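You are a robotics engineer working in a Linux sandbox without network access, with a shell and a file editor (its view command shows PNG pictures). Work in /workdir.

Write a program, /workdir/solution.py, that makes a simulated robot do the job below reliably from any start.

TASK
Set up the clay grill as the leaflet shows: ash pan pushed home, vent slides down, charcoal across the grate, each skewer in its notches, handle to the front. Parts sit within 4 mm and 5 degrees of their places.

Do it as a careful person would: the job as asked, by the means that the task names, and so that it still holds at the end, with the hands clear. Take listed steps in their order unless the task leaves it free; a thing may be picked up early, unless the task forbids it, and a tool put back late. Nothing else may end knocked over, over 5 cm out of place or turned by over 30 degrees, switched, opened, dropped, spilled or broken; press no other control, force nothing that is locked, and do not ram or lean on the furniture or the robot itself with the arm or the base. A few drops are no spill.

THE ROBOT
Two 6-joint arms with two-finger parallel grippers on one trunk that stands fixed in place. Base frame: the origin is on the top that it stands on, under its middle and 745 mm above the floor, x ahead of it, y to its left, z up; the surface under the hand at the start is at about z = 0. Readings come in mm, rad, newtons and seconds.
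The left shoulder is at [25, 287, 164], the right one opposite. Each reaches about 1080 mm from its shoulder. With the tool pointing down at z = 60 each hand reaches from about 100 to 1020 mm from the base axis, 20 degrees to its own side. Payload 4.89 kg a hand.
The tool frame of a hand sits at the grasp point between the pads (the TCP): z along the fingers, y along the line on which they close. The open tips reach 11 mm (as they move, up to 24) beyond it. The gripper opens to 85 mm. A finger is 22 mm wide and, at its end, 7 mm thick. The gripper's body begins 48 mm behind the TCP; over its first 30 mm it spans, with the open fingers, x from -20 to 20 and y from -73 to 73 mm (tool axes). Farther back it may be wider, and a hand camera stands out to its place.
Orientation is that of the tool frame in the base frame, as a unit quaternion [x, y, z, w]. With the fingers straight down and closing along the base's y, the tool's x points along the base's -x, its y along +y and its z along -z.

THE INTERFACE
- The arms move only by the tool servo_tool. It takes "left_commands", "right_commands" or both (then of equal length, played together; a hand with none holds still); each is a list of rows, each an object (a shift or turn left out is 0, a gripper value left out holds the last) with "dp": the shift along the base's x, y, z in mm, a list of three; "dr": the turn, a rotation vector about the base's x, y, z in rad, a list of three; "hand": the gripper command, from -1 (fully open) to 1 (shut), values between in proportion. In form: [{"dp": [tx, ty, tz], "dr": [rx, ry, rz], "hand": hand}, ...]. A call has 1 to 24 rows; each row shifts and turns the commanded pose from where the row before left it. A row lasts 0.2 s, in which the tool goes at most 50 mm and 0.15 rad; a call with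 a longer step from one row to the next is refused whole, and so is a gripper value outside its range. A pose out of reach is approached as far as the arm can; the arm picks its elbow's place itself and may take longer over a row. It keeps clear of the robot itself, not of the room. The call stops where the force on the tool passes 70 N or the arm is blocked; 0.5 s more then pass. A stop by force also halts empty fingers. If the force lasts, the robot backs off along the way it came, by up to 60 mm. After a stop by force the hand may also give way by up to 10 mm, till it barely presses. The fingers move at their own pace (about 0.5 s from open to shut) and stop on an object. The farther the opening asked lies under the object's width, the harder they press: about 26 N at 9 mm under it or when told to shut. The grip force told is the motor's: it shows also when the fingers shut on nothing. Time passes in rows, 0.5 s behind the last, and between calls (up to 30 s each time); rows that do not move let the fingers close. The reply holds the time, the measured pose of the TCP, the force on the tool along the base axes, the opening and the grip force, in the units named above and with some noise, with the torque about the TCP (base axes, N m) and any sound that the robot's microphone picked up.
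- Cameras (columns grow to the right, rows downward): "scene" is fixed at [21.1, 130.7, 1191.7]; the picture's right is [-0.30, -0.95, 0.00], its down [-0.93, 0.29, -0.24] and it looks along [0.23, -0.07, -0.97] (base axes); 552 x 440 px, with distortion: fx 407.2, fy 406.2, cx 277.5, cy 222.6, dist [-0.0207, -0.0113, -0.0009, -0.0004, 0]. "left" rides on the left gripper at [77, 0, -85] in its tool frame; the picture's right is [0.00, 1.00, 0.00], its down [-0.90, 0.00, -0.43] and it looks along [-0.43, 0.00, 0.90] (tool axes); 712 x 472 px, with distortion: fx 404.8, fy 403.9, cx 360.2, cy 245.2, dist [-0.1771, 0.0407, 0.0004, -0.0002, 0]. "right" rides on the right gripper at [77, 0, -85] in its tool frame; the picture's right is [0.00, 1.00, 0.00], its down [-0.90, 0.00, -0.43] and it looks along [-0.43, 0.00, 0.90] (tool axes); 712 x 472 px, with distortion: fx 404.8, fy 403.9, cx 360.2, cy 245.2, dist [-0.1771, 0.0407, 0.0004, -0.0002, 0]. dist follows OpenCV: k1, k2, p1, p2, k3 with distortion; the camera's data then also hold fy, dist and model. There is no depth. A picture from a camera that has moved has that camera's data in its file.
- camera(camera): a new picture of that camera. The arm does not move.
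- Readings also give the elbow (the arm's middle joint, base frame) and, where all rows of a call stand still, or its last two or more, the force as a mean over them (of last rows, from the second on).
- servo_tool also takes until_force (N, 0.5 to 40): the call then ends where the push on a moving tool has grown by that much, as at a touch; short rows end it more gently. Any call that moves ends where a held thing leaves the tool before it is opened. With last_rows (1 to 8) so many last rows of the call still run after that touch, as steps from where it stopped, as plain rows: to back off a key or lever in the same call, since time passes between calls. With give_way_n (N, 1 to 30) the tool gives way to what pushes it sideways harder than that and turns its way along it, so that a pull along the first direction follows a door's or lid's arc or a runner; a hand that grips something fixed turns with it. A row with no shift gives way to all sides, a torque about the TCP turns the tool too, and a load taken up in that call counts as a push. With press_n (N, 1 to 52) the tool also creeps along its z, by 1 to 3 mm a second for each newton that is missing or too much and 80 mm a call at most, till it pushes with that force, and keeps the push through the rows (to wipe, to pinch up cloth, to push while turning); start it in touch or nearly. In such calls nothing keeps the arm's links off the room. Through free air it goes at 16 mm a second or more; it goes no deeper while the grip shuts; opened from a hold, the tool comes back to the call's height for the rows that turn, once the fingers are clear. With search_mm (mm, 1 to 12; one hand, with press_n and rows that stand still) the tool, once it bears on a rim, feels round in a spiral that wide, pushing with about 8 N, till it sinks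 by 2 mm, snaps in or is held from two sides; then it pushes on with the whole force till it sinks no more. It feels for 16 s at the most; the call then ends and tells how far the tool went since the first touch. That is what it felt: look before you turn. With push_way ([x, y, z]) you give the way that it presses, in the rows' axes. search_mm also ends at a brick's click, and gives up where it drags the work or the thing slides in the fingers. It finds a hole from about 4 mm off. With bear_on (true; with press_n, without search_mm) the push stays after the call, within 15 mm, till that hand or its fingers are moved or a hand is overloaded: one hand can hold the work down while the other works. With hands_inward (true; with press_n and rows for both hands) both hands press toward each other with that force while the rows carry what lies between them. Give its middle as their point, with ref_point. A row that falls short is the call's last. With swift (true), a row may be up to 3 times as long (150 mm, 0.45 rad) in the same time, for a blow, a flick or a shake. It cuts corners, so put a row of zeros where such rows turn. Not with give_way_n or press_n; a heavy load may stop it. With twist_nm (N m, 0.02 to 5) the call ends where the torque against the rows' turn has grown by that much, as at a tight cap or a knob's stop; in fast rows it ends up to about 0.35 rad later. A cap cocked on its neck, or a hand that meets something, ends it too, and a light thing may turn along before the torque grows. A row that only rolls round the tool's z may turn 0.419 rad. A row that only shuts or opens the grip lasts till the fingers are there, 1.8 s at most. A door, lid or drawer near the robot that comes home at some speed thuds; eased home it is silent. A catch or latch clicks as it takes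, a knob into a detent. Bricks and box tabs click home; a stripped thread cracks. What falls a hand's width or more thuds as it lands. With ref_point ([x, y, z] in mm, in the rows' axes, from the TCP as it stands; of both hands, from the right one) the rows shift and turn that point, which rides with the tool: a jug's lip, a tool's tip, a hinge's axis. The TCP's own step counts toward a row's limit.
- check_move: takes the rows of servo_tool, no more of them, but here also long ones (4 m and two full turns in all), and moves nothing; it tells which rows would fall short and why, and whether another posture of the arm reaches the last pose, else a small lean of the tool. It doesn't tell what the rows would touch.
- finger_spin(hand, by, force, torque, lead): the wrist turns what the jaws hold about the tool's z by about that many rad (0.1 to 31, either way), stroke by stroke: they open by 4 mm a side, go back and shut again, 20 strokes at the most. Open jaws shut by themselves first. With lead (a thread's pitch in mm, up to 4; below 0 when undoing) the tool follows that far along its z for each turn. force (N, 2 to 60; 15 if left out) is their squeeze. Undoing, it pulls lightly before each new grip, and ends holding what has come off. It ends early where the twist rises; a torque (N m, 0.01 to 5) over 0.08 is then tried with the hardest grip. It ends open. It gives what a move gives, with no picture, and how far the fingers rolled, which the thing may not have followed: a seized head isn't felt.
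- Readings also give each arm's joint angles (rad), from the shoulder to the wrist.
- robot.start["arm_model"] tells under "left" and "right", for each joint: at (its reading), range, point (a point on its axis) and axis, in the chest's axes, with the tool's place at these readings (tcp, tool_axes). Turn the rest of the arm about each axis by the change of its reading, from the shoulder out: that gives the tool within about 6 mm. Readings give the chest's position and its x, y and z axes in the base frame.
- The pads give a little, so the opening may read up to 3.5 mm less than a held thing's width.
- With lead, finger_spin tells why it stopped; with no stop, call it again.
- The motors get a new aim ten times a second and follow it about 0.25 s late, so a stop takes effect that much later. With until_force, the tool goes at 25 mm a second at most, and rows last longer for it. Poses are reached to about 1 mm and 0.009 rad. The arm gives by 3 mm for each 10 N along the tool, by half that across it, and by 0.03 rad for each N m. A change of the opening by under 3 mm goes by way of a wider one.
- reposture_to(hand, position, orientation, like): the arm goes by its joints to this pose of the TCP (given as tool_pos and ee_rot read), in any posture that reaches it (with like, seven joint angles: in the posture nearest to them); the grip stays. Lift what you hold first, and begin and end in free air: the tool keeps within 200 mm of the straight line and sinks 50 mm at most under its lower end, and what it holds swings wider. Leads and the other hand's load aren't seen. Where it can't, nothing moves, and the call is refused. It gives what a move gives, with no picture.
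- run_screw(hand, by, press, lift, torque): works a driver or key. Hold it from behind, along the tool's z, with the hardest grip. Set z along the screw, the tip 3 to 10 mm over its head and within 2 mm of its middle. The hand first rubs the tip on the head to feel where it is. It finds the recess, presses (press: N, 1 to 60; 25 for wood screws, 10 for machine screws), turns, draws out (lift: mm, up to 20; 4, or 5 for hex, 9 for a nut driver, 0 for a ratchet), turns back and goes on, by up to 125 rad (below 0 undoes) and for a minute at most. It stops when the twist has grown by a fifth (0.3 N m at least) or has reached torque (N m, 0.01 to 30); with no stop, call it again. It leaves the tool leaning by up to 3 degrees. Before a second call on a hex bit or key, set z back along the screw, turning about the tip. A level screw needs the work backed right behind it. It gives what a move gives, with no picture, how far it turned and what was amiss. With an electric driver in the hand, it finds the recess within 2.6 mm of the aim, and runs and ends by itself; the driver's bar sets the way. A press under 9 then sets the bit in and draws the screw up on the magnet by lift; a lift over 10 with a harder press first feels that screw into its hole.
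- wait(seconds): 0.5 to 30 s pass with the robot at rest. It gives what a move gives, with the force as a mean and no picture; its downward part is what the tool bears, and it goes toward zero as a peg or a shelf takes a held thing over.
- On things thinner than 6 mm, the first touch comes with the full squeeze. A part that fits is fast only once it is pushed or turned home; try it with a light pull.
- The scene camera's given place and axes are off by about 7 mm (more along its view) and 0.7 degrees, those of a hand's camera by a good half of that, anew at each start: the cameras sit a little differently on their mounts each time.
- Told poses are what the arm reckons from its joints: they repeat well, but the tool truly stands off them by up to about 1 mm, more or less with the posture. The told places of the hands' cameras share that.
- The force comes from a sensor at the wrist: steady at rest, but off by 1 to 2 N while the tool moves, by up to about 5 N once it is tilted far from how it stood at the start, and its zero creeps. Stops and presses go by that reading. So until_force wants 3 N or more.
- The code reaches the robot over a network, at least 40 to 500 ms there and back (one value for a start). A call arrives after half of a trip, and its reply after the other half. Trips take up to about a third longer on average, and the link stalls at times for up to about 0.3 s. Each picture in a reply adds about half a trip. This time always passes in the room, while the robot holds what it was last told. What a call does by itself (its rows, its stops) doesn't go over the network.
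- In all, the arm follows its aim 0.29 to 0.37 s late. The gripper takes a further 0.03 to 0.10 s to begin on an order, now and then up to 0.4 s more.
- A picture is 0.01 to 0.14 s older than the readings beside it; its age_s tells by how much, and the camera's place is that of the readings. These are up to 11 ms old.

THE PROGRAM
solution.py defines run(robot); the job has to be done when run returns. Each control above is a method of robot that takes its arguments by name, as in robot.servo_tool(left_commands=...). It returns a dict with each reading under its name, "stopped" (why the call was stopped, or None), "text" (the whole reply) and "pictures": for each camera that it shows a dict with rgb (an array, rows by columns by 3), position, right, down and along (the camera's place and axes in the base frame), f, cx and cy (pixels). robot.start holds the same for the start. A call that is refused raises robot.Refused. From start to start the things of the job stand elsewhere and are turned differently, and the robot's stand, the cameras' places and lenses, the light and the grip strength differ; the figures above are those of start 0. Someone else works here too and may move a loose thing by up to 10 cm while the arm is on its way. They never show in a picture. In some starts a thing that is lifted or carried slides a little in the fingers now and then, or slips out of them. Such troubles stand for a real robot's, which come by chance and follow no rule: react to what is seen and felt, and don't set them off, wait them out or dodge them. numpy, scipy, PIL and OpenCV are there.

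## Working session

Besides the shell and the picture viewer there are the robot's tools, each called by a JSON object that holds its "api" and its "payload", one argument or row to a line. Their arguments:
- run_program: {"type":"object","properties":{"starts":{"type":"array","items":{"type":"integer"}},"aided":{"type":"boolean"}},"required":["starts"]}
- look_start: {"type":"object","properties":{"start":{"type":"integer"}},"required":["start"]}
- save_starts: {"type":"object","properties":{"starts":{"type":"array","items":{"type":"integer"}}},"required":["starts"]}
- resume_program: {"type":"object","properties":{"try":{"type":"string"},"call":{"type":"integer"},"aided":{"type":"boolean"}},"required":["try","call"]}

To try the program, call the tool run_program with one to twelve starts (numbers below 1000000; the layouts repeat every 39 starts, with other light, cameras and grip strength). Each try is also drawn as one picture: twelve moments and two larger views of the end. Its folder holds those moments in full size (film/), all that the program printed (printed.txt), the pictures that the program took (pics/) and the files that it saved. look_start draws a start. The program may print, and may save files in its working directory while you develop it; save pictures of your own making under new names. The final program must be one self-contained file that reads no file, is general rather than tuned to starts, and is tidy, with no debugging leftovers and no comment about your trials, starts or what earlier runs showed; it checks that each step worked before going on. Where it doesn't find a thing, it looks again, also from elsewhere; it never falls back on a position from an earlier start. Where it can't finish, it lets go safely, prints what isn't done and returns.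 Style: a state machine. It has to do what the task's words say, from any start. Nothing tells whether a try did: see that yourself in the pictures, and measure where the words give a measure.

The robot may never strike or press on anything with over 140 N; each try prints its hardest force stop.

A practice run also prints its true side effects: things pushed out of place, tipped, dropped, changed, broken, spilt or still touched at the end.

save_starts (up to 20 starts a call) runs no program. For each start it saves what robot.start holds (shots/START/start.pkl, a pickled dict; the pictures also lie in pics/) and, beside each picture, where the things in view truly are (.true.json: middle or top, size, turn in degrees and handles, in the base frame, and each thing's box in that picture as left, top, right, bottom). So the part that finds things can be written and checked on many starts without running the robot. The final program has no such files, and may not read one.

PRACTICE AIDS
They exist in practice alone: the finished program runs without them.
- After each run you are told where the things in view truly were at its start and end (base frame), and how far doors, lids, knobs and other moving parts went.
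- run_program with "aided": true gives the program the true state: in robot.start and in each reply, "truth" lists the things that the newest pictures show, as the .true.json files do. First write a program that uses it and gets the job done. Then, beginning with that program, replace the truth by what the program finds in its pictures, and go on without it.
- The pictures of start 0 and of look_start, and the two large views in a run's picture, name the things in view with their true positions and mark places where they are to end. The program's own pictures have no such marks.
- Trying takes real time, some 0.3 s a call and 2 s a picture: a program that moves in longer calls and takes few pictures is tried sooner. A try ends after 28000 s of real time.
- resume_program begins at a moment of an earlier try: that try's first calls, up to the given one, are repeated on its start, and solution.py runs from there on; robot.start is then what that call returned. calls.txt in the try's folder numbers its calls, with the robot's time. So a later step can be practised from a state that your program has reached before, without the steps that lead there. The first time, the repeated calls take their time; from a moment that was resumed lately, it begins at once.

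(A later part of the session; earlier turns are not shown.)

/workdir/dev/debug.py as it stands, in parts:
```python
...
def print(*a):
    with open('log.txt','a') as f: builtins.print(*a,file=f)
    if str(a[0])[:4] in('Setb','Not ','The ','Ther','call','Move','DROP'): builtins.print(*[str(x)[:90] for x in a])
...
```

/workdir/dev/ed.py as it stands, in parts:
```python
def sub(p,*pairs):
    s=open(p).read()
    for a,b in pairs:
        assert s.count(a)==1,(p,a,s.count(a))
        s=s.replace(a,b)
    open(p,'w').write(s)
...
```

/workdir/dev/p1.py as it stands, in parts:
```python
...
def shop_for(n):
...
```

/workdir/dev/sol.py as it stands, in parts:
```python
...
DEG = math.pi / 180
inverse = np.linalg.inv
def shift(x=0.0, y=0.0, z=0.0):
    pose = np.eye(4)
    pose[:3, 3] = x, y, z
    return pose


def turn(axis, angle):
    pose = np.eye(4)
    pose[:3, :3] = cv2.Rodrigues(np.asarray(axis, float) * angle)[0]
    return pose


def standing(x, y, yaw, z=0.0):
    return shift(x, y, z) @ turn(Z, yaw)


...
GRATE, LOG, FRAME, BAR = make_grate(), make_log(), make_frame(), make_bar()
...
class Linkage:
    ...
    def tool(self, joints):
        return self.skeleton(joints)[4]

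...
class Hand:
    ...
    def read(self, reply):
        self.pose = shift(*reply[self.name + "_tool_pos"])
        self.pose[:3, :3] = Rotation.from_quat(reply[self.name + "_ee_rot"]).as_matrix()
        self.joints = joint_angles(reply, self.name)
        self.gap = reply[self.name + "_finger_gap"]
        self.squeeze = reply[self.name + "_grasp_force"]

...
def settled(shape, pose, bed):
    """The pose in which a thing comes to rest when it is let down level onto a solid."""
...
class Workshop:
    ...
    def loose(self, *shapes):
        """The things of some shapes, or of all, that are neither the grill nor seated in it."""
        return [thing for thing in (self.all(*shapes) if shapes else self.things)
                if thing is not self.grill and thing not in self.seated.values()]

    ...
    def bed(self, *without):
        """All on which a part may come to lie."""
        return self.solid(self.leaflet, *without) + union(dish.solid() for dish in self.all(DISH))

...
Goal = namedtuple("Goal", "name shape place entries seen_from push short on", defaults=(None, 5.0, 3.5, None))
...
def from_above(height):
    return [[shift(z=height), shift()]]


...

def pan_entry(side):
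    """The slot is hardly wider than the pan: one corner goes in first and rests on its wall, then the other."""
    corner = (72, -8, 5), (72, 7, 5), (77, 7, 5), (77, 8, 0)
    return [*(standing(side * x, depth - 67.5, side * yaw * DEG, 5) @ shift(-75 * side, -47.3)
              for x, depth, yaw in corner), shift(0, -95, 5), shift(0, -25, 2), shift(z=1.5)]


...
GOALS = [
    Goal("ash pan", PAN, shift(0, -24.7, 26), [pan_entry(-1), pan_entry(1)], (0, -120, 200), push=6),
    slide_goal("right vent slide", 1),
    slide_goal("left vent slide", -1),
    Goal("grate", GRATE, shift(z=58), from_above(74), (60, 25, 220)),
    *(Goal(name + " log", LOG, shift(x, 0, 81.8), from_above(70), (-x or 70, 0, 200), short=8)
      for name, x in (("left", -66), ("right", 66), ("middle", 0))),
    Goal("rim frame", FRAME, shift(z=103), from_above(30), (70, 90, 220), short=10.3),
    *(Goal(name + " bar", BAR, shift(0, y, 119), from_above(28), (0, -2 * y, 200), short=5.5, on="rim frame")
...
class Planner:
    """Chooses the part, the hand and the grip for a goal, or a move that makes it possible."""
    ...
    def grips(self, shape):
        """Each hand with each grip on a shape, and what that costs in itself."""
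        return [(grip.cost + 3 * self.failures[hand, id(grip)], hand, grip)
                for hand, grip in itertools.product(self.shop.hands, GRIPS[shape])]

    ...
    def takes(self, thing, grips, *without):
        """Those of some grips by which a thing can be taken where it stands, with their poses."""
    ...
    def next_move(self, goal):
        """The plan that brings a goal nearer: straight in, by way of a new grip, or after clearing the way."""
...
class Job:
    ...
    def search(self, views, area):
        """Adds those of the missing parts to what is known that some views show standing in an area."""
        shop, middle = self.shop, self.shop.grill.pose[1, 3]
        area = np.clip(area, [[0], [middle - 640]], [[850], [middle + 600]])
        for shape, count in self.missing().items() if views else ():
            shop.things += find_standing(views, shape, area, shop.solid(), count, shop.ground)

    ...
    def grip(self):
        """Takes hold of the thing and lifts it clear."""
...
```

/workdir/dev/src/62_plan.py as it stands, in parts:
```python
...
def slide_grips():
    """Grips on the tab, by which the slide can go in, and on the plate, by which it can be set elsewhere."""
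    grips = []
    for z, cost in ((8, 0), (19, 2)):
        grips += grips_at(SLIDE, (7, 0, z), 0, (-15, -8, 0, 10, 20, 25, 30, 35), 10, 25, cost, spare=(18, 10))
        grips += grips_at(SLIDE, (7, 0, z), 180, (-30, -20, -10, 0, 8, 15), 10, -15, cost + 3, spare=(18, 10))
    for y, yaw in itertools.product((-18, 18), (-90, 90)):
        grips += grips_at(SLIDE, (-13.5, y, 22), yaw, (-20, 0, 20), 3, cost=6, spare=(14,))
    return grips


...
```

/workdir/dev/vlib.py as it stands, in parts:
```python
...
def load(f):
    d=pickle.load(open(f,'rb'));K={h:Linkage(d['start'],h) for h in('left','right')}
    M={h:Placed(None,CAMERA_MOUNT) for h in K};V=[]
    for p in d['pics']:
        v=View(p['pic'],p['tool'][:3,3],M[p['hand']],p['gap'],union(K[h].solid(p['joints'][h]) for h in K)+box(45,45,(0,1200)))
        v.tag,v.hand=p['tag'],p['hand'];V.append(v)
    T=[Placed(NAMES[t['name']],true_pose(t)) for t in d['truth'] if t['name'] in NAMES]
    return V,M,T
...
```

```bash
cd /workdir/dev; cp -r src src_033; python3 - <<'E'
from ed import *
sub('src/62_plan.py',("(-15, -8, 0, 10, 20, 25, 30, 35), 10, 25, cost,","(-15, -8, 0, 7, 13, 20, 30, 35), 10, 12, cost,"))
E
cd ..; dev/build.sh dev/debug.py; cd dev; export OMP_NUM_THREADS=1 OPENBLAS_NUM_THREADS=1; cat w6.py; (python3 sim.py 0 1 2 3 4 5 6 7 8 9 10 11 12 13 14 15 16 17 18 19 > s1.txt 2>&1 &) ; timeout 560 python3 sim.py 20 21 22 23 24 25 26 27 28 29 30 31 33 34 35 36 37 38 > s2.txt 2>&1; cut -c1-100 s1.txt s2.txt
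```

```text
from rlib import *
ims=[]
for a in sys.argv[1:]:
    run,n=a.split(':');v=rview(run,int(n));t=[t for t in v.things if t.held][0];solid=union(x.solid() for x in v.things if not x.held and x.shape is not DISH)
    b=t.pose.copy();print(a,[ (x['tilt'],x['centre']) for x in v.d['truth'] if x['name']=='vent slide'])
    for tip in range(-12,13,2):
        c=Placed(t.shape,b@shift(0,0,40)@turn(Y,tip*DEG)@shift(0,0,-40),True)
        s=locate([v],c,solid,np.array([1.5,0.6,1.5,0.2*DEG,0.05*DEG,0.4*DEG]))
        P=v.tool@c.pose;print('  ',tip,np.array(s).round(2),round(s.balance(),1),np.r_[difference(b,c.pose)[0]],'tilt',round(math.degrees(math.acos(P[2,2])),1))
    ims.append(overlay(v,[t],2.5,(220,90,500,300)))
montage(ims,2)
0 23 2102 push(1.0, 21) pan:r22/5 sli:l0/7 sli:l13/3 gra:l20/5 log:r0/4 log:l0/4 log:r0/4 fra:r0/6 b
1 21 1741 pan:l30/4 sli:r13/3 sli:r0/6 gra:l10/3 log:l0/4 log:r10/5 log:r30/7 fra:l0/6 bar:l0/4 bar:
2 17 1628 pan:l22/4 sli:l0/9 sli:l13/3 gra:l10/3 log:l0/4 log:l20/16 fra:l0/6 bar:l0/4 bar:r0/4 ske:
3 18 1766 pan:r26/5 sli:r7/6 sli:r20/4 gra:l0/2 log:l10/9 log:r20/10 fra:r0/6 bar:r0/4 bar:l0/4 ske:
4 26 1924 pan:l22/4 sli:l13/3 sli:r13/3 gra:l20/4 log:l0/4 log:l0/4 log:r10/5 fra:l0/6 bar:l0/4 bar:
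5 25 2035 pan:r30/4 sli:l13/3 [slide l0/10 ->[ 560. -193.]] sli:r13/3 gra:r10/3 log:l0/4 log:r10/5 l
6 14 1638 pan:r15/11 sli:l0/7 sli:r13/3 gra:l20/4 log:r10/5 fra:r0/6 bar:l0/4 bar:l0/4 ske:r0/3 ske:
7 24 1923 pan:r30/4 sli:l13/5 sli:r7/7 gra:r0/6 log:l0/4 log:l0/4 log:r20/6 fra:l0/6 bar:l0/4 bar:l0
8 23 1759 pan:l30/4 [slide l0/10 ->[ 400. -149.]] sli:l13/3 sli:l20/4 gra:l20/4 log:l0/4 log:l0/8 fr
9 21 1955 pan:r30/4 sli:l0/9 sli:r7/4 gra:l0/2 log:r0/4 log:r20/10 [log r30/12 ->[ 280. -440.]] log:
10 20 1924 pan:l30/4 sli:l0/9 sli:r13/3 gra:l10/3 log:l0/4 log:l0/4 log:r10/5 fra:l0/6 bar:l0/4 bar:
11 22 1901 pan:r30/4 sli:l7/5 sli:l13/3 gra:l20/6 log:l0/4 log:r0/4 log:r30/7 fra:l0/6 bar:r0/4 bar:
12 23 2122 [pan l0/11 ->[280.  29.]] pan:r30/4 sli:l13/3 sli:r13/3 gra:r10/3 log:r0/4 log:r0/4 log:l
13 17 1625 pan:l22/4 sli:l13/3 sli:l13/3 gra:l10/3 log:l0/4 log:r0/4 log:r20/6 fra:l0/6 bar:l0/4 bar
14 14 1872 pan:l10/14 sli:r7/6 sli:r13/3 gra:r0/2 log:r0/4 log:r10/6 log:r30/7 fra:r0/6 bar:r0/4 bar
15 20 1674 pan:l30/4 sli:l13/3 sli:l7/3 gra:l20/4 log:l0/4 log:r0/4 log:r0/4 fra:l0/6 bar:r0/4 bar:l
16 17 1886 pan:r22/4 sli:r13/3 sli:r13/3 gra:l10/3 log:r0/4 log:l10/9 log:r20/6 fra:r0/6 bar:r0/4 ba
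17 18 1682 pan:l10/6 sli:l13/3 sli:l13/3 gra:l30/6 log:l0/4 log:l0/4 log:r20/6 fra:l0/6 bar:l0/4 bar
18 19 1722 pan:l30/4 sli:l13/3 sli:l7/3 gra:l30/6 log:r0/4 log:r10/6 log:r20/6 fra:r0/6 bar:l0/4 bar
20 24 2085 pan:l10/7 sli:l7/4 sli:r20/4 gra:l20/4 log:r0/4 log:r0/4 [log r45/11 ->[ 240. -183.]] log
21 18 1605 pan:l30/4 sli:r13/3 sli:l13/3 gra:l10/3 log:l20/15 fra:l0/6 bar:l0/4 bar:r0/4 ske:r0/3 sk
22 21 1936 pan:l22/4 sli:l13/3 sli:l13/3 gra:r30/6 log:r0/4 log:l10/5 log:r10/5 fra:l0/6 bar:r0/4 ba
23 27 2037 [log r0/4 ->[600. -45.]] pan:l22/4 sli:l0/9 sli:r13/3 gra:l10/3 log:r0/4 log:r10/5 log:r1
24 24 1884 pan:l10/6 sli:l13/3 sli:l0/11 gra:l10/3 log:l0/4 log:r0/4 log:l20/13 fra:l0/6 bar:l0/4 ba
25 21 1931 pan:l30/4 sli:l13/3 sli:r13/3 gra:l0/2 log:l0/4 log:r0/4 log:l30/11 fra:l0/6 bar:l0/4 bar
26 23 1944 pan:r22/6 sli:l13/3 sli:r7/4 gra:l10/3 log:r0/4 log:r10/5 [log r30/10 ->[ 280. -426.]] lo
27 23 1780 pan:l22/5 sli:l0/9 sli:l13/3 gra:l20/4 log:r0/4 log:r0/4 log:r20/6 fra:l0/6 bar:r0/4 bar:
28 27 1808 pan:l26/4 sli:l13/3 sli:l13/5 gra:l20/4 log:l0/4 log:l0/4 log:r0/4 fra:l0/6 bar:l0/4 bar:
29 19 2148 pan:l10/14 sli:r13/3 sli:r7/6 gra:r0/2 log:r0/4 [log l30/11 ->[ 280. -415.]] log:r10/6 [l
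30 17 1877 pan:r26/4 sli:l0/9 sli:r13/3 gra:l0/2 log:r0/4 log:r10/5 log:r10/5 fra:r0/6 bar:r0/4 bar:
31 23 1904 pan:l22/5 [slide l0/10 ->[ 440. -186.]] sli:l13/3 sli:r13/3 gra:l20/4 log:l0/4 log:r0/4 l
33 19 1732 pan:l30/4 sli:l13/3 sli:l20/5 gra:l10/3 log:r0/4 log:l0/4 log:r0/4 fra:l0/6 bar:r0/4 bar:
34 21 2363 [pan r10/17 ->[ 280. -201.]] pan:l22/8 sli:r13/3 sli:r13/3 gra:r0/2 log:r0/4 log:r20/10 [
35 16 1817 pan:l18/5 sli:l0/9 sli:r13/3 gra:l30/6 log:l0/4 log:r0/4 log:r20/6 fra:l0/6 bar:r12/5 bar
36 19 1958 pan:r22/6 sli:l13/3 sli:l13/3 gra:l20/4 log:r0/4 log:l0/4 log:r10/5 fra:l0/6 bar:r0/4 bar
37 24 1923 [log l0/4 ->[600.  27.]] pan:l18/6 sli:l0/9 sli:l13/3 gra:l20/5 log:l0/4 log:l0/4 fra:l0/
38 20 1983 push(1.0, 12) [pan r10/11 ->[ 640. -294.]] pan:r30/4 sli:r0/6 sli:r7/4 gra:r0/2 log:r0/4 
```

```bash
cd /workdir/dev; sleep 20; grep -c "OK$" s1.txt s2.txt; grep -v "OK$" s1.txt s2.txt | cut -c1-300; grep -h "Setback" s1.txt s2.txt | cut -c1-300; cd ..; grep -B8 -A3 "VERIFY.*log" runs/033_start31/log.txt | cut -c1-190
```

```text
s1.txt:20
s2.txt:18
    fit v[39] log s=0.98 last=[0.98, 82.0] d=[ 0.9 -0.1 -0.8] r=[ 0.   0.  -0.3] vs truth [ 1.4 -0.  -1. ] yaw 0.2 tilt 0.0/0
    fit v[39, 40] log s=0.99 last=[0.98, 86.7] d=[ 0.1  0.1 -0.4] r=[ 0.  0. -0.] vs truth [ 1.5  0.1 -1.4] yaw 0.2 tilt 0.0/0
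    gap 40.8 40.6
    fit v[41] log held s=0.90 last=[0.9, 54.03] d=[ 0.   0.1 -1.5] r=[-0.1  1.2  0.1] vs truth [ 1.8  0.3 -0.2] yaw -0.1 tilt 1.1/0
    fit v[41] grill s=0.97 last=[0.97, 121.06] d=[ 0.5  0.7 -0.5] r=[0.  0.  0.1] vs truth [0.4 0.8 4.8] yaw -0.0 tilt 0.0/0
    seated off [0.2 0.4 6.6] [ 0.2 -0.1  0.2] squeeze 40.9 tries 0
    fit v[42, 43] grill s=0.99 last=[0.99, 218.49] d=[ 0.1 -0.2 -0.6] r=[ 0.  0. -0.] vs truth [0.5 0.6 4.7] yaw -0.0 tilt 0.0/0
    fit v[42, 43] log s=0.97 last=[0.96, 63.97] d=[-2.9 -0.5 -0.2] r=[0.2 0.1 0.6] vs truth [ 1.2 -0.  -0.4] yaw -0.5 tilt 0.2/0
    VERIFY left log [ 0.3 -2.9  0. ] [-0.1  0.2  0.6]
[185 t=361] PLAN log at [ 170.7 -186.5   17.8] -> right log right lean 0 x [-0. -1. -0.] open 63 cost 4.4 cpu 1.3
    fit v[44] log s=0.98 last=[0.98, 83.01] d=[-0.7  0.3 -0.6] r=[0.  0.  0.2] vs truth [ 0.  -0.2 -0.8] yaw 0.2 tilt 0.0/0
    fit v[44, 45] log s=0.99 last=[0.98, 87.3] d=[-0.2 -0.1 -0.1] r=[ 0.  0. -0.] vs truth [-0.2 -0.3 -0.8] yaw 0.2 tilt 0.0/0
    gap 40.8 40.7
    fit v[46] log held s=0.94 last=[0.94, 63.64] d=[-0.   0.1  0. ] r=[0.  0.6 0. ] vs truth [-1.2 -0.4 -0.3] yaw -0.1 tilt 0.4/0
    fit v[46] grill s=0.99 last=[0.99, 111.78] d=[-1.2 -0.5 -0.3] r=[0.  0.  0.1] vs truth [-0.7  0.1  5. ] yaw 0.0 tilt 0.0/0
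    seated off [-0.8 -0.   5.9] [-0.2  0.4 -0.2] squeeze 41.2 tries 0
    fit v[47, 48] grill s=1.00 last=[0.99, 210.78] d=[ 0.1 -0.  -0.5] r=[ 0.   0.  -0.1] vs truth [-0.5  0.1  4.8] yaw -0.0 tilt 0.0/0
    fit v[47, 48] log s=0.86 last=[0.91, 52.77] d=[ 0.1  1.  -0. ] r=[-0.1 -0.3 -0.1] vs truth [ 0.   0.2 -0.2] yaw -0.1 tilt 0.3/0
    VERIFY right log [-1.   0.2  0.2] [ 0.3 -0.1 -0.1]
[209 t=403] PLAN log at [ 273.8 -404.8   17.8] -> middle log right lean 10 x [-0.  -1.  -0.2] open 63 cost 5.8 cpu 0.6
    fit v[49] log s=0.97 last=[0.97, 77.61] d=[-1.1 -0.2 -0.8] r=[ 0.   0.  -0.1] vs truth [-0.3 -0.  -1. ] yaw -0.4 tilt 0.0/0
    fit v[49, 50] log s=0.98 last=[0.98, 81.57] d=[-0.3 -0.2  0.1] r=[ 0.  0. -0.] vs truth [-0.6 -0.2 -1. ] yaw -0.4 tilt 0.0/0
    gap 40.8 40.5
    fit v[51] log held s=0.87 last=[0.87, 62.41] d=[ 0.1 -0.  -0.2] r=[0.1 1.1 0.1] vs truth [ 1.3 -0.5  0. ] yaw -0.4 tilt 0.5/0
    fit v[51] grill s=0.99 last=[0.99, 174.97] d=[ 0.3  0.1 -0.3] r=[0. 0. 0.] vs truth [-0.3  0.2  5. ] yaw -0.0 tilt 0.0/0
      stop: stopped in row 12 (right hand): touch [0.6 0.1 1.2] at [-0.2 -0.1  0.3] [-0.6 -0.2 -0.5] []
    seated off [-0.2 -0.1  0.3] [-0.6 -0.2 -0.5] squeeze 40.5 tries 0
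    fit v[52, 53] grill s=0.98 last=[1.0, 280.55] d=[ 0.4 -0.2 -0.4] r=[0. 0. 0.] vs truth [0.2 0.  4.9] yaw 0.0 tilt 0.0/0
    fit v[52, 53] log s=0.98 last=[0.97, 61.29] d=[-1.1  1.1 -0.2] r=[ 0.3  0.3 -0.4] vs truth [ 0.   0.1 -0.4] yaw -0.3 tilt 0.4/0
    VERIFY middle log [-1.1 -1.1  0. ] [-0.2  0.3 -0.4]
[233 t=449] PLAN rim frame at [416.9 349.4   0. ] -> rim frame right lean 0 x [-1.  0. -0.] open 44 cost 5.6 cpu 0.3
    fit v[54] rim frame s=0.94 last=[0.94, 421.67] d=[-0.3 -0.3  0.6] r=[0.  0.  0.1] vs truth [0.6 0.1 0.1] yaw 0.2 tilt 0.0/0
    fit v[54, 55] rim frame s=0.95 last=[0.98, 142.64] d=[-0.   0.1 -0. ] r=[ 0.  0. -0.] vs truth [0.6 0.2 0.1] yaw 0.2 tilt 0.0/0
```

```bash
cd /workdir/dev; cat > l1.py <<'E'
import glob,pickle,re,numpy as np,math,sys
np.set_printoptions(precision=1,suppress=True)
for d in sorted(glob.glob('../runs/0[2-9]*')):
    try: L=open(d+'/log.txt').read().split('\n')
    except: continue
    plan=None
    for i,l in enumerate(L):
        if 'PLAN' in l: plan=l
        if 'seated off' in l: so=l
        m=re.match(r'\s*VERIFY (left|right) log',l)
        if m:
            n=int(re.findall(r'\d+',L[i-1].split(']')[0])[-1])
            T=pickle.load(open(f'{d}/v{n:03}.pkl','rb'))['truth']
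            g=[t for t in T if t['name']=='clay grill']
            if not g: continue
            g=g[0];c,s=math.cos(g['yaw']*math.pi/180),math.sin(g['yaw']*math.pi/180)
            x0=-66 if m[1]=='left' else 66
            best=None
            for t in T:
                if t['name']=='charcoal log':
                    e=np.subtract(t['centre'],g['centre']);e=np.array([c*e[0]+s*e[1]-x0,-s*e[0]+c*e[1]])
                    if best is None or np.hypot(*e)<np.hypot(*best): best=e
            print(d[8:],m[1][0],re.search(r'(left|right) lean \d+ x \[.*?\]',plan)[0][:34].ljust(34),re.search(r'\[.*?\]',so)[0].ljust(17),re.search(r'\[.*?\]',l)[0].ljust(17),best)
E
python3 l1.py | tail -64
```

```text
026_start23 l right lean 0 x [ 0.  1. -0.]       [-0.2  0.6  2.4]  [0.1 1.  0.8]     [-0.1  1.7]
026_start23 r right lean 10 x [0.  1.  0.2]      [-0.3  0.6  1.9]  [0.4 0.7 1.6]     [-0.   1.3]
026_start29 l right lean 0 x [-0. -1. -0.]       [-0.2  0.2  2.5]  [ 0.1 -0.4  0.6]  [-0.  -0.8]
026_start29 r right lean 0 x [-0. -1. -0.]       [ 0.3 -0.5  3.1]  [ 0.2 -0.4  0.2]  [ 1.  -0.2]
026_start32 l left lean 0 x [ 0.  1. -0.]        [0.1 0.5 2.4]     [-0.3  0.4 -0. ]  [-1.  0.]
026_start32 r right lean 0 x [-0. -1. -0.]       [-0.5  0.6  3.2]  [-0.8  0.9  0.5]  [-1.  1.]
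026_start38 l right lean 0 x [-0. -1. -0.]       [-0.3  0.   3.6]  [ 0.  -1.4  0.5]  [ 0. -1.]
026_start38 r right lean 0 x [ 0.  1. -0.]       [-0.2 -0.3  2.6]  [0.2 0.3 0.8]     [0. 0.]
026_start7 l left lean 0 x [-0. -1. -0.]        [ 0.2 -0.2  3.3]  [0.3 0.3 0.6]     [0. 0.]
026_start7 r left lean 0 x [-0. -1. -0.]        [0.3 0.5 3.5]     [0.4 1.2 0.2]     [0. 1.]
026_start9 l right lean 0 x [ 0.  1. -0.]       [0.6 0.9 2.5]     [1.3 1.5 0.8]     [0.9 1.7]
026_start9 r right lean 20 x [0.  0.9 0.3]      [0.3 0.2 4.6]     [0.2 0.4 0.8]     [0.  0.3]
031_start10 l left lean 0 x [-0. -1. -0.]        [-0.  -0.   6.4]  [-0.6  0.3  0.5]  [-0.6  0.9]
031_start10 r right lean 0 x [-0. -1. -0.]       [-0.3  0.6  5.7]  [-0.4  1.   1.2]  [0.2 2.1]
031_start11 l left lean 0 x [-0. -1. -0.]        [0.5 0.1 5.3]     [0.5 0.7 0.7]     [1. 1.]
031_start11 r right lean 0 x [ 0.  1. -0.]       [0.2 0.3 6.6]     [ 0.2 -0.   1.4]  [ 0. -0.]
031_start13 l right lean 0 x [ 0.  1. -0.]       [0.8 0.3 6.6]     [-0.4 -0.3  0.5]  [-0.1 -0.5]
031_start13 r right lean 0 x [-0. -1. -0.]       [1.5 0.1 6.8]     [ 1.3 -0.2 -0.3]  [ 1.1 -0.5]
031_start14 l right lean 0 x [-0. -1. -0.]       [-0.7  0.1  5.8]  [-0.8 -0.4  0.6]  [-1.   0.3]
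031_start14 r right lean 10 x [0.  1.  0.2]      [-0.2 -0.4  5.8]  [-1.6 -0.1  0.8]  [-1.  -0.3]
031_start16 l right lean 0 x [ 0.  1. -0.]       [-0.4  0.7  6.6]  [-2.   0.7  1.6]  [-2.1  0.8]
031_start16 r left lean 10 x [-0.  -1.  -0.2]    [-0.  -0.1  6.8]  [0.2 0.6 0.3]     [0.3 1.4]
031_start17 l left lean 0 x [ 0.  1. -0.]        [-0.1 -0.2  5.8]  [0.  0.3 0.6]     [0. 0.]
031_start17 r left lean 0 x [-0. -1. -0.]        [ 0.6 -0.   6.6]  [0.5 0.1 0.9]     [ 1. -0.]
032_start20 l left lean 10 x [ 0.   1.  -0.2]    [-0.7  0.2  5.8]  [-0.5 -2.1  0.6]  [-0.2 -2.5]
032_start20 r right lean 10 x [ 0.   1.  -0.2]   [-0.7 -0.3  5.9]  [-0.6 -1.4 -0. ]  [-0.9 -0.4]
032_start24 l left lean 0 x [-0. -1. -0.]        [0.2 0.3 4.9]     [-0.3  0.9  0.5]  [0.  1.2]
032_start24 r right lean 0 x [-0. -1. -0.]       [0.6 0.1 4.9]     [0.4 0.7 0.2]     [1.  1.8]
032_start25 l left lean 0 x [-0. -1. -0.]        [ 0.3 -0.   4.1]  [1.5 0.2 0.4]     [1.9 0.6]
032_start25 r right lean 0 x [ 0.  1. -0.]       [0.5 0.4 4.5]     [0.7 0.2 1.1]     [1.1 0.5]
032_start26 l right lean 0 x [-0. -1. -0.]       [ 0.3 -0.   5.2]  [0.2 0.  1.5]     [-0.1 -0.5]
032_start26 r right lean 10 x [0.  1.  0.2]      [-0.3 -0.   4.2]  [-3.   0.1  1.7]  [-3.  -1.3]
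032_start27 l right lean 0 x [ 0.  1. -0.]       [ 0.2 -0.8  4.9]  [ 0.4 -1.4  0.4]  [ 0.1 -1.8]
032_start27 r right lean 0 x [-0. -1. -0.]       [ 0.1 -0.6  5.4]  [ 0.2 -1.5  0.7]  [ 0.5 -1.3]
032_start28 l left lean 0 x [-0. -1. -0.]        [1.  0.6 6.6]     [ 0.  -0.4 -0. ]  [ 0.5 -0. ]
032_start28 r left lean 0 x [ 0.  1. -0.]        [ 0.4 -0.1  6.1]  [ 0.7 -0.8  0.4]  [ 1.4 -1.2]
033_start31 l left lean 0 x [ 0.  1. -0.]        [0.2 0.4 6.6]     [ 0.3 -2.9  0. ]  [-0.3 -3.5]
033_start31 r right lean 0 x [-0. -1. -0.]       [-0.8 -0.   5.9]  [-1.   0.2  0.2]  [-0.9 -0.4]
033_start33 l right lean 0 x [ 0.  1. -0.]       [-0.2 -0.3  5.9]  [-0.1 -0.8  0.4]  [-1.1 -0.7]
033_start33 r left lean 0 x [-0. -1. -0.]        [ 0.9 -0.2  4.4]  [ 0.6  0.5 -0.5]  [ 0.  -0.3]
033_start36 l left lean 0 x [ 0.  1. -0.]        [-0.6  0.7  5.4]  [0.1 0.1 0.8]     [ 0.9 -0.4]
033_start36 r right lean 0 x [-0. -1. -0.]       [-0.4  0.4  5.1]  [-0.5  0.8 -0.2]  [0.  1.5]
033_start52 l left lean 0 x [-0. -1. -0.]        [-0.1  0.1  5.1]  [-0.8  1.9  0.4]  [-0.2  2.5]
033_start52 r right lean 0 x [ 0.  1. -0.]       [ 0.  -0.1  5.1]  [ 0.2 -0.7  0.5]  [ 0.1 -0.5]
033_start56 l left lean 0 x [ 0.  1. -0.]        [-0.2  0.4  5.6]  [ 1.9 -0.8  0.2]  [ 2.  -1.1]
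033_start56 r left lean 0 x [-0. -1. -0.]        [ 0.2 -0.4  4.7]  [0.3 0.4 0. ]     [-0.   1.2]
033_start63 l left lean 0 x [-0. -1. -0.]        [0.9 0.5 5.6]     [1.  2.1 0.4]     [1.  2.1]
033_start63 r right lean 0 x [ 0.  1. -0.]       [-0.1 -0.2  5.2]  [-0.1 -1.1  0.1]  [ 0.  -0.2]
```

```bash
cd /workdir; grep -H " held " runs/0[2-9]*/log.txt | python3 -c "
import sys,re,numpy as np
for l in sys.stdin:
    m=re.search(r'runs/(\S+)/log.*\] (.*) held s=(\S+).* d=\[(.*?)\] r=\[(.*?)\](.*)',l)
    d=np.array(m[4].split(),float);r=np.array(m[5].split(),float)
    if np.abs(d).max()>2.4 or np.abs(r).max()>3: print(m[1],m[2],m[3],d,r,m[6][:50])
" | tail -50; grep -h "Setback" runs/0[23]*/log.txt | sed 's/[0-9.]\+/N/g' | cut -c1-90| sort | uniq -c | sort -rn | head -40
```

```text
      7 Setback: the right hand stopped on its way: stopped in row N (right hand): the held thing 
      3 Setback: the vent slide stays N mm short of its place
      3 Setback: the log is not where it was seen
      3 Setback: the log has slid too far in the fingers
      3 Setback: the left hand stopped on its way: stopped in row N (left hand): the held thing le
      2 Setback: the fingers have met something before the log
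      2 Setback: the ash pan is not where it was seen
      1 Setback: the vent slide is not where it was seen
      1 Setback: the vent slide has slid too far in the fingers
      1 Setback: the right vent slide lies N mm and N degrees off its place
      1 Setback: the right hand stopped on its way: the arm fell short
      1 Setback: the log stays N mm short of its place
      1 Setback: the grate is not where it was seen
      1 Setback: the fingers have met something before the leaflet's edge
      1 Setback: the dumpling skewer is not where it was seenTraceback (most recent call last):
  File "<string>", line 5, in <module>
    d=np.array(m[4].split(),float);r=np.array(m[5].split(),float)
               ~^^^
TypeError: 'NoneType' object is not subscriptable
```

```bash
cd /workdir; grep -H " held s=" runs/0[1-9]*/log.txt | python3 -c "
import sys,re,numpy as np
for l in sys.stdin:
    m=re.search(r'runs/(\S+)/log.*\] (.*) held s=(\S+).* d=\[(.*?)\] r=\[(.*?)\](.*)',l)
    if not m: continue
    d=np.array(m[4].split(),float);r=np.array(m[5].split(),float)
    if np.abs(d).max()>2.4 or np.abs(r).max()>3: print(m[1],m[2],m[3],d,r,m[6][:50])
" | tail -60
```

```text
018_start6 rim frame 0.96 [1.1 0.3 3.5] [-0.2  3.4  0.1]  vs truth [-0.5 -0.5  0.7] yaw 0.2 tilt 3.3/3
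018_start6 meatball skewer 0.93 [0.2 0.  4.4] [0.3 4.8 0.1]  vs truth [ 0.8  0.1 -5.5] yaw -0.1 tilt 4.5/0
019_start0 vent slide 0.93 [-12.6  -0.4  -2.5] [ 0.3 -8.8 -0.1]  vs truth [ -0.1   5.  -11.1] yaw -0.4 tilt 8.9/2
019_start23 meatball skewer 0.88 [ 0.2  0.6 10.3] [ 0.2 -3.7  0.8]  vs truth [ 1.  -0.2 -6.7] yaw -0.8 tilt 4.2/2
019_start3 meatball skewer 0.94 [-0.3  0.4  6.1] [-0.2  1.2 -0.1]  vs truth [ 0.3 -1.1 -3.7] yaw -0.3 tilt 1.1/3
019_start37 ash pan 0.97 [-2.7 -0.3  4.9] [-0.5 -3.9 -0.3]  vs truth [-0.1 -0.2  0.8] yaw 0.3 tilt 4.0/4
019_start37 grate 0.93 [ 0.  -0.1  6.1] [ 0.1 -3.1 -0.1]  vs truth [0.2 0.  0.6] yaw 0.4 tilt 3.1/3
019_start38 meatball skewer 0.95 [-1.3 -0.   5.8] [-0.2  4.6  0.2]  vs truth [-0.6  0.  -5.7] yaw 0.2 tilt 4.7/0
019_start9 log 0.93 [-2.7  0.1  1.5] [-0.2  0.7  0.1]  vs truth [-0.3 -0.   0.7] yaw 0.1 tilt 0.7/0
019_start9 ash pan 0.91 [-0.7  0.2  2.9] [-0.3  0.2  0. ]  vs truth [0.2 0.  0.7] yaw 0.2 tilt 0.3/0
026_start29 log 0.83 [ 4.   1.1 -3. ] [-0.2 -7.9 -1.8]  vs truth [-3.4 -0.2  9. ] yaw 3.2 tilt 7.9/47
026_start29 log 0.90 [ 5.5 -0.4  0.1] [ 0.1  2.5 -0.2]  vs truth [-6.8 -0.6 11.2] yaw 11.7 tilt 2.4/46
026_start29 log 0.88 [ 6.3  0.5 -3.8] [-0.3  2.6 -0.3]  vs truth [-12.6   0.7  15.7] yaw 9.4 tilt 2.7/46
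026_start29 log 0.86 [4.7 1.  3.8] [-0.2  2.8 -0.2]  vs truth [-18.9   1.3  13.1] yaw 4.5 tilt 2.9/45
026_start29 log 0.84 [ 2.8 -1.2  8.1] [-0.2  2.4 -0.1]  vs truth [-23.2  -2.3  -1.1] yaw 2.6 tilt 2.6/45
026_start29 log 0.85 [2.7 1.1 1.9] [-0.6  1.3  1.4]  vs truth [-26.9  -0.9  -4.4] yaw -1.0 tilt 1.6/45
026_start29 log 0.85 [ 6.4  0.2 -2. ] [-0.3  2.6  0.1]  vs truth [-31.7  -2.2  -0.1] yaw -2.6 tilt 2.7/45
026_start29 log 0.88 [ 5.6 -0.3  2.1] [ 0.   2.6 -0.3]  vs truth [-37.9  -2.7  -3.1] yaw -7.4 tilt 2.8/44
026_start29 log 0.87 [ 6.2  1.  -1.3] [-0.7  2.6  0.1]  vs truth [-43.7  -2.   -1.9] yaw -10.7 tilt 3.0/4
026_start29 log 0.87 [2.3 1.9 5.3] [-0.2  1.4 -0.3]  vs truth [-46.5   0.   -9.3] yaw -12.4 tilt 1.7/4
026_start29 log 0.88 [ 5.7 -0.4 -2.9] [-0.2  2.5 -0.1]  vs truth [-51.8  -1.1  -6.6] yaw -13.4 tilt 2.8/4
026_start29 log 0.88 [ 5.9  0.6 -6.7] [-0.4  2.7 -0.1]  vs truth [-56.8   0.   -2.1] yaw -15.5 tilt 2.7/4
026_start29 log 0.88 [ 5.   0.3 -3. ] [ 0.   2.6 -0.1]  vs truth [-60.8  -0.2  -1.6] yaw -17.4 tilt 2.8/4
026_start29 log 0.85 [ 5.1  0.9 -1.9] [-0.1  2.8  0.1]  vs truth [-66.2   0.2  -1.7] yaw -18.6 tilt 2.8/4
031_start10 grate 0.83 [1.5 0.3 5.7] [0.1 0.2 0.2]  vs truth [0.2 0.9 0.5] yaw 0.3 tilt 0.2/0
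031_start10 log 0.80 [ 5.2 -0.2 -0.8] [ 0.3  3.6 -0.5]  vs truth [ 4.6 -0.3  1.7] yaw 0.4 tilt 3.8/0
031_start10 log 0.73 [ 2.8 -0.2  0.2] [ 0.1  0.7 -0.3]  vs truth [ 7.9 -0.3  2.3] yaw 0.2 tilt 0.8/4
031_start10 log 0.74 [ 5.6  0.  -1.8] [0.2 3.8 0.1]  vs truth [12.7 -1.2  5.2] yaw 0.2 tilt 3.9/5
031_start10 log 0.66 [ 3.2  0.2 -0.6] [-0.   0.8 -0. ]  vs truth [15.7 -2.1  5.8] yaw 0.3 tilt 0.9/9
031_start10 log 0.61 [ 4.5 -1.1  4.9] [-0.   3.1  0. ]  vs truth [22.9 -1.7  0.9] yaw 0.4 tilt 3.2/12
031_start10 log 0.60 [5.5 1.1 5.5] [-0.1  3.4  0.1]  vs truth [28.9 -4.3 -5. ] yaw 0.3 tilt 3.3/16
031_start10 log 0.57 [ 3.2 -0.6 -1.1] [ 0.1  1.1 -0.2]  vs truth [32.1 -3.5 -5.7] yaw 0.5 tilt 1.0/19
031_start10 log 0.53 [ 2.5 -0.3 -0.9] [-0.4  1.2 -0.2]  vs truth [34.4 -4.3 -5.5] yaw 0.7 tilt 1.4/20
031_start10 log 0.59 [ 5.6 -0.2  0.6] [ 0.1  4.5 -0.2]  vs truth [39.9 -4.7 -6.4] yaw 1.4 tilt 4.4/21
031_start10 log 0.56 [2.6 0.5 0.5] [-0.1 -0.  -0.1]  vs truth [ 41.4  -5.4 -10.4] yaw 1.2 tilt 0.1/26
031_start13 ash pan 0.99 [-2.5 -0.2  5.5] [-0.5 -4.3 -0.2]  vs truth [0.  0.6 1.9] yaw -0.3 tilt 4.4/4
031_start13 vent slide 0.80 [4.3 0.3 8.4] [-0.3  0.6 -0.1]  vs truth [-0.8 -6.1  5.1] yaw 0.4 tilt 0.5/19
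031_start13 vent slide 0.94 [-14.1  -0.4  -2. ] [  0.3 -19.1   0.2]  vs truth [-0.5  0.8 -0.5] yaw 0.4 tilt 19.4/20
031_start13 log 0.70 [ 3.5 -0.1  0.8] [ 0.1  4.6 -0.3]  vs truth [-3.5 -0.2  2. ] yaw -0.1 tilt 4.5/8
031_start13 log 0.96 [-5.8  0.   0. ] [-0.3  4.7 -0.1]  vs truth [ 1.6 -0.1  0.1] yaw -0.1 tilt 4.5/3
031_start14 vent slide 0.95 [-1.1  0.1  0.7] [-0.1 -3.2 -0.1]  vs truth [-0.  -0.4 -0. ] yaw -0.5 tilt 3.2/3
031_start14 leek skewer 0.68 [10.9  0.3 35.1] [ 0.5 17.7 -0.2]  vs truth [ -9.3  -0.3 -28.6] yaw -0.0 tilt 17.6/0
032_start20 leek skewer 0.96 [-1.   0.1  2.8] [-0.4 -4.4 -0. ]  vs truth [ 1.3  0.8 -1.1] yaw -0.3 tilt 4.6/4
032_start24 rim frame 0.95 [-2.8  0.4  0.3] [-0.5  0.7  0.1]  vs truth [0.5 3.7 0.5] yaw -0.6 tilt 0.9/0
032_start24 rim frame 0.98 [ 3.   0.  -0.1] [ 0.  -0.2 -0. ]  vs truth [-0.1  0.4  0.6] yaw -0.5 tilt 0.5/1
032_start26 vent slide 0.90 [-6.7 -0.   5.6] [  0.  -14.5  -0.1]  vs truth [-1.2  0.3 -1.1] yaw 0.2 tilt 14.5/15
032_start26 rim frame 0.93 [0.7 0.3 5.6] [-1.5  3.8  0.1]  vs truth [-1.1 -0.5  1.6] yaw -0.3 tilt 4.0/4
032_start28 ash pan 0.98 [-2.   0.5  3. ] [ 0.2 -3.   0.3]  vs truth [ 0.8 -0.1  0.7] yaw -0.5 tilt 3.1/3
032_start28 vent slide 0.91 [-3.1  0.1  1.8] [-0.  -5.4  0.1]  vs truth [ 0.2  0.6 -0.9] yaw 0.4 tilt 5.3/5
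033_start31 grate 0.84 [0.9 0.9 0.8] [-2.1  4.   0.5]  vs truth [ 0.1 -0.4  1.3] yaw 0.3 tilt 4.3/4
033_start52 ash pan 0.98 [-2.4 -0.2  4. ] [-0.4 -3.4 -0.3]  vs truth [1.  0.5 1.4] yaw -0.2 tilt 3.3/4
033_start56 ash pan 0.97 [-1.7  0.   4.9] [ 0.5 -3.8  0.1]  vs truth [ 0.9 -0.9 -0.2] yaw -0.0 tilt 4.0/5
033_start56 vent slide 0.95 [0.9 0.1 6.2] [ 0.  -0.7 -0.2]  vs truth [-0.3 -2.9 -1. ] yaw 0.3 tilt 0.8/8
033_start56 grate 0.82 [-2.5  0.2  4.7] [0.1 1.5 0.1]  vs truth [-0.  -0.3 -0.1] yaw -0.0 tilt 1.2/2
033_start56 rim frame 0.98 [3.7 0.1 0. ] [-0.2  0.6 -0.1]  vs truth [-0.6  0.5 -0.4] yaw 0.4 tilt 0.8/1
033_start56 leek skewer 0.96 [-0.8 -0.   3.3] [-0.3 -5.8  0. ]  vs truth [ 1.2  0.1 -0.4] yaw -0.4 tilt 5.6/5
033_start63 ash pan 0.90 [-2.9 -0.   8.3] [-0.5 -6.6 -0.1]  vs truth [1.1 0.3 1.3] yaw -0.5 tilt 6.6/7
033_start63 vent slide 0.97 [-1.   0.1  2.7] [-0.3 -3.9 -0. ]  vs truth [ 0.3 -0.4 -0.7] yaw 0.3 tilt 4.1/4
033_start63 vent slide 0.85 [-0.2  0.1  3.8] [ 0.2 -2.4 -0.1]  vs truth [ 0.2 -1.1  0.1] yaw -0.4 tilt 2.5/7
033_start63 leek skewer 0.95 [0.7 0.1 2. ] [-0.  -4.7 -0. ]  vs truth [0.6 0.  0.5] yaw -0.5 tilt 4.7/3
```

```bash
cd /workdir/dev; python3 - <<'E'
from ed import *
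sub('src/62_plan.py',('''def pan_entry(side):''','''def log_goal(name, side):
    """An outer log is let down tipped a little about its inner edge, which keeps the knuckles off the rim."""
    edge = shift(55.7 * side, 0, 64)
    tipped = edge @ turn(Y, -3.5 * DEG * side) @ inverse(edge)
    return Goal(name, LOG, shift(66 * side, 0, 81.8), [[shift(z=70) @ tipped, tipped]], (-66 * side or 70, 0, 200),
                short=8)


def pan_entry(side):'''),('''    *(Goal(name + " log", LOG, shift(x, 0, 81.8), from_above(70), (-x or 70, 0, 200), short=8)
      for name, x in (("left", -66), ("right", 66), ("middle", 0))),
''','''    log_goal("left log", -1),
    log_goal("right log", 1),
    log_goal("middle log", 0),
'''))
E
cd ..; dev/build.sh dev/debug.py; cd dev; cat p1.py | head -40; cat > l2.py <<'E'
import sol
from p1 import *
n=int(sys.argv[1])
for x,y,yaw in [(-66,3.8,0),(-62,0,0),(-70,0,0),(-76,0,0),(-58,0,0),(-66,0,8),(-70,0,20),(0,4,0),(4,0,0),(0,0,10),(-33,0,0),(-20,0,60),(0,0,90),(-60,20,90),(0,-30,90),(-116,0,0),(0,58,90),(-60,0,45)]:
    shop=shop_for(n);G=shop.grill.pose
    for g in GOALS[:4]:
        t=shop.loose(g.shape)[0];t.pose=G@g.place;shop.seated[g.name]=t
    t=shop.loose(LOG)[0];bed=shop.bed(t);t.pose=settled(LOG,G@standing(x,y,yaw*DEG,100),bed)
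    P=Planner(shop);t0=time.time();takes=list(P.takes(t,P.grips(LOG)))
    p=P.next_move(GOALS[4]);L=inverse(G)@t.pose
    print((x,y,yaw),L[:3,3].round(),round(math.degrees(math.acos(min(1,L[2,2])))),len(takes),p and (p.thing is t,p.goal.name,round(p.cost),p.grip.width,p.grip.opening,p.grip.tool[:3,2].round(1)),round(time.time()-t0))
E
export OMP_NUM_THREADS=1 OPENBLAS_NUM_THREADS=1; python3 l2.py 4
```

```text
from vlib import *
class R: pass
def shop_for(n):
    r=R();r.start=pickle.load(open(f'../shots/{n}/start.pkl','rb'))
    import json
    T={}
    for f in glob.glob(f'../shots/{n}/pics/*.true.json'):
        d=json.load(open(f))
        for t in (d if isinstance(d,list) else d['things']):
            if t['name'] in NAMES and not (t['name']=='leaflet' and t['centre'][1]>420): T[(t['name'],tuple(t['centre']))]=t
    shop=Workshop(r);shop.things=[Placed(NAMES[t['name']],true_pose(t)) for t in T.values()]
    if not shop.all(LEAFLET): shop.things.append(Placed(LEAFLET,standing(*(shop.all(GRILL)[0].pose[:2,3]+(204,263)),-math.pi/2)))
    shop.grill,shop.leaflet=shop.all(GRILL)[0],shop.all(LEAFLET)[0];shop.fence()
    return shop
if __name__=='__main__':
  for n in map(int,sys.argv[1:]):
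    shop=shop_for(n);g=shop.all(GRILL)[0];seated=[g]
    for goal in GOALS:
        th=[t for t in shop.all(goal.shape) if t not in seated]
        if not th: continue
        t=th[0];solid=shop.room(t);loose=union(x.solid() for x in shop.things if x not in seated and x is not t)
        t0=time.time();out=[]
        for h in shop.hands:
            A=[(pick_room(h.arm,solid,t,gr)[0],max(place_room(h.arm,solid,loose,gr,goal._replace(place=goal.place@sp),g.pose)[0] for sp in t.shape.turns),gr.final) for gr in GRIPS[t.shape]]
            A=np.array(A);F=A[A[:,2]>0]
            out.append(f'{h.name[0]} pick {(A[:,0]>1.5).sum():2}/{(F[:,0]>1.5).sum():2} {A[:,0].max():5.1f} place {(F[:,1]>0).sum():2} {F[:,1].max():5.1f} both {((F[:,0]>1.5)&(F[:,1]>0)).sum():2}')
        print(n,goal.name.ljust(17),len(GRIPS[t.shape]),' | '.join(out),round(time.time()-t0,1))
        t.pose=g.pose@goal.place;seated.append(t)
(-66, 3.8, 0) [-66.   4.  82.] 0 0 None 1
(-62, 0, 0) [-62.  -0.  82.] 0 0 None 1
(-70, 0, 0) [-70.   0.  82.] 0 0 None 1
(-76, 0, 0) [-76.  -0.  82.] 0 0 None 1
(-58, 0, 0) [-58.  -0.  82.] 0 0 None 1
(-66, 0, 8) [-66.  -0.  82.] 0 0 None 1
(-70, 0, 20) [-70.   0.  82.] 0 0 None 1
(0, 4, 0) [-0.  4. 82.] 0 0 None 1
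(4, 0, 0) [ 4.  0. 82.] 0 0 None 1
(0, 0, 10) [-0.  0. 82.] 0 0 None 1
(-33, 0, 0) [-33.   0.  98.] 31 82 (True, 'left log', 5, 41, 63, array([-0., -0., -1.])) 2
(-20, 0, 60) [-20.  -0.  94.] 17 44 (True, 'left log', 7, 41, 63, array([ 0.,  0., -1.])) 1
(0, 0, 90) [-0.  0. 98.] 0 88 (True, 'left log', 6, 41, 63, array([-0., -0., -1.])) 1
(-60, 20, 90) [-60.  20.  92.] 13 0 None 1
(0, -30, 90) [ -0. -30. 104.] 29 0 None 1
(-116, 0, 0) [-116.    0.  133.] 0 124 (True, 'left log', 4, 41, 63, array([-0., -0., -1.])) 2
(0, 58, 90) [  0.  58. 133.] 0 128 (True, 'left log', 5, 41, 63, array([ 0.,  0., -1.])) 2
(-60, 0, 45) [-60.   0.  91.] 15 4 (True, None, 14, 35.6, 45.6, array([-0.5,  0.3, -0.8])) 2
```

```bash
cd /workdir; for f in runs/0[1-9]*/log.txt; do awk -v f=$f '/PLAN/{p=$0} /stop:.*held thing|left the fingers|no longer held/{print substr(f,6,12), substr(p,1,75); print "      ", substr($0,1,60), substr($0,index($0," at [")-1,60)}' $f; done | cut -c1-150
```

```text
015_start18/ [321 t=538] PLAN rim frame at [397.8 328.    0. ] -> rim frame right lean 2
             stop: stopped in row 2 (right hand): the held thing le       stop: stopped in row 2 (right hand): the held thing le
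016_start5/l [84 t=171] PLAN notched bar at [557.4 330.    0. ] -> back bar left lean 25
             stop: stopped in row 2 (left hand): the held thing lef ] at [-289.6   24.6  -95.2] [0.4 0.2 0.3] []
017_start37/ [456 t=962] PLAN dumpling skewer at [ 401.6 -318.4   20.1] -> dumpling skew
             stop: stopped in row 8 (left hand): the held thing lef ] at [401.8 -62.8   8.6] [ -0.2   0.3 -15. ] []
018_start19/ [197 t=405] PLAN log at [ 240.  -279.5   17.8] -> right log left lean 0 x [
             stop: stopped in row 8 (left hand): the held thing lef ] at [-387.5   64.4   -7.4] [ -3.7  -0.1 -69.4] []
018_start19/ [228 t=466] PLAN log at [ 308.9 -285.6   17.8] -> right log right lean 10 x
       Setback: the log has left the fingers Setback: the log has left the fingers
019_start19/ [123 t=258] PLAN grate at [209.5 258.8   0. ] -> grate left lean 10 x [0.  
             stop: stopped in row 8 (left hand): the held thing lef ] at [ 59.9 170.5  98.6] [-0.  -0.6 -4.8] []
019_start19/ [245 t=486] PLAN log at [  65.2 -232.2   17.8] -> middle log right lean 30 
             stop: stopped in row 6 (right hand): the held thing le ] at [-382.7  308.    70.5] [-0.2  0.2 70.9] []
026_start29/ [277 t=676] PLAN log at [ 241.8 -431.5   17.3] -> [ 280.  -415.8] left lean
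             stop: stopped in row 4 (left hand): the held thing lef ] at [-38.1 -15.8  21.4] [-0.4 -0.1 -6.6] []
026_start32/ [332 t=771] PLAN meatball skewer at [ 475.9 -414.1   18. ] -> meatball skew
             stop: stopped in row 1 (right hand): the held thing le       stop: stopped in row 1 (right hand): the held thing le
031_start14/ [257 t=495] PLAN notched bar at [499.9  68.8   0. ] -> front bar left lean 
             stop: stopped in row 8 (left hand): the held thing lef ] at [-326.9  120.8   50.2] [ 0.2 -0.1  2.9] []
031_start16/ [110 t=265] PLAN grate at [232.1 291.8   0. ] -> grate left lean 10 x [0.  
             stop: stopped in row 1 (left hand): the held thing lef ] at [-367.3 -237.8  -35.8] [  0.1   0.4 -17.8] []
031_start16/ [370 t=849] PLAN dumpling skewer at [ 457.3 -450.5   18. ] -> dumpling skew
             stop: stopped in row 24 (right hand): the held thing l ] at [ 125.2 -256.6  119.5] [  -8.3   10.7 -163.8] []
032_start20/ [134 t=285] PLAN log at [ 238.6 -196.3   17.8] -> left log right lean 0 x [
             stop: stopped in row 3 (right hand): the held thing le ] at [ 295.6 -261.1  -21.9] [ -0.   -0.2 -75.2] []
032_start20/ [441 t=895] PLAN meatball skewer at [ 442.5 -262.5   18.7] -> meatball skew
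             stop: stopped in row 1 (left hand): the held thing lef       stop: stopped in row 1 (left hand): the held thing lef
032_start26/ [248 t=555] PLAN rim frame at [432.  236.3   0. ] -> rim frame right lean 0
             stop: stopped in row 1 (right hand): the held thing le ] at [-305.5  -13.1  -80.3] [ 0.1 -0.1  8.5] []
032_start26/ [413 t=879] PLAN meatball skewer at [ 448.7 -370.7   18. ] -> meatball skew
             stop: stopped in row 1 (right hand): the held thing le       stop: stopped in row 1 (right hand): the held thing le
032_start28/ [341 t=646] PLAN meatball skewer at [ 467.5 -211.    18. ] -> meatball skew
             stop: stopped in row 1 (left hand): the held thing lef       stop: stopped in row 1 (left hand): the held thing lef
033_start31/ [302 t=559] PLAN dumpling skewer at [ 442.7 -315.3   18. ] -> dumpling skew
             stop: stopped in row 1 (right hand): the held thing le       stop: stopped in row 1 (right hand): the held thing le
033_start33/ [275 t=534] PLAN dumpling skewer at [ 492.5 -311.4   18. ] -> dumpling skew
             stop: stopped in row 1 (right hand): the held thing le       stop: stopped in row 1 (right hand): the held thing le
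033_start36/ [331 t=639] PLAN meatball skewer at [ 509.9 -304.5   18. ] -> meatball skew
             stop: stopped in row 8 (right hand): the held thing le ] at [269.2  35.2  24.5] [-0.  -0.  -6.9] []
033_start36/ [373 t=713] PLAN meatball skewer at [ 525.4 -304.5   18.1] -> meatball skew
             stop: stopped in row 1 (right hand): the held thing le       stop: stopped in row 1 (right hand): the held thing le
033_start52/ [179 t=375] PLAN log at [ 238.6 -369.5   17.8] -> middle log right lean 20 
             stop: stopped in row 9 (right hand): the held thing le ] at [ 312.8 -105.3   71. ] [-0.1 -0.1 12.8] []
033_start56/ [245 t=459] PLAN log at [ 107.1 -206.1   17.8] -> middle log right lean 20 
             stop: stopped in row 3 (right hand): the held thing le ] at [ 240.1 -351.5  -20.6] [ -0.   -0.1 -43.2] []
033_start63/ [283 t=556] PLAN log at [ 171.7 -147.2   18. ] -> right log right lean 0 x 
             stop: stopped in row 6 (right hand): the held thing le ] at [ 142.3 -296.8   69.6] [ 0.3  0.1 28.5] []
```

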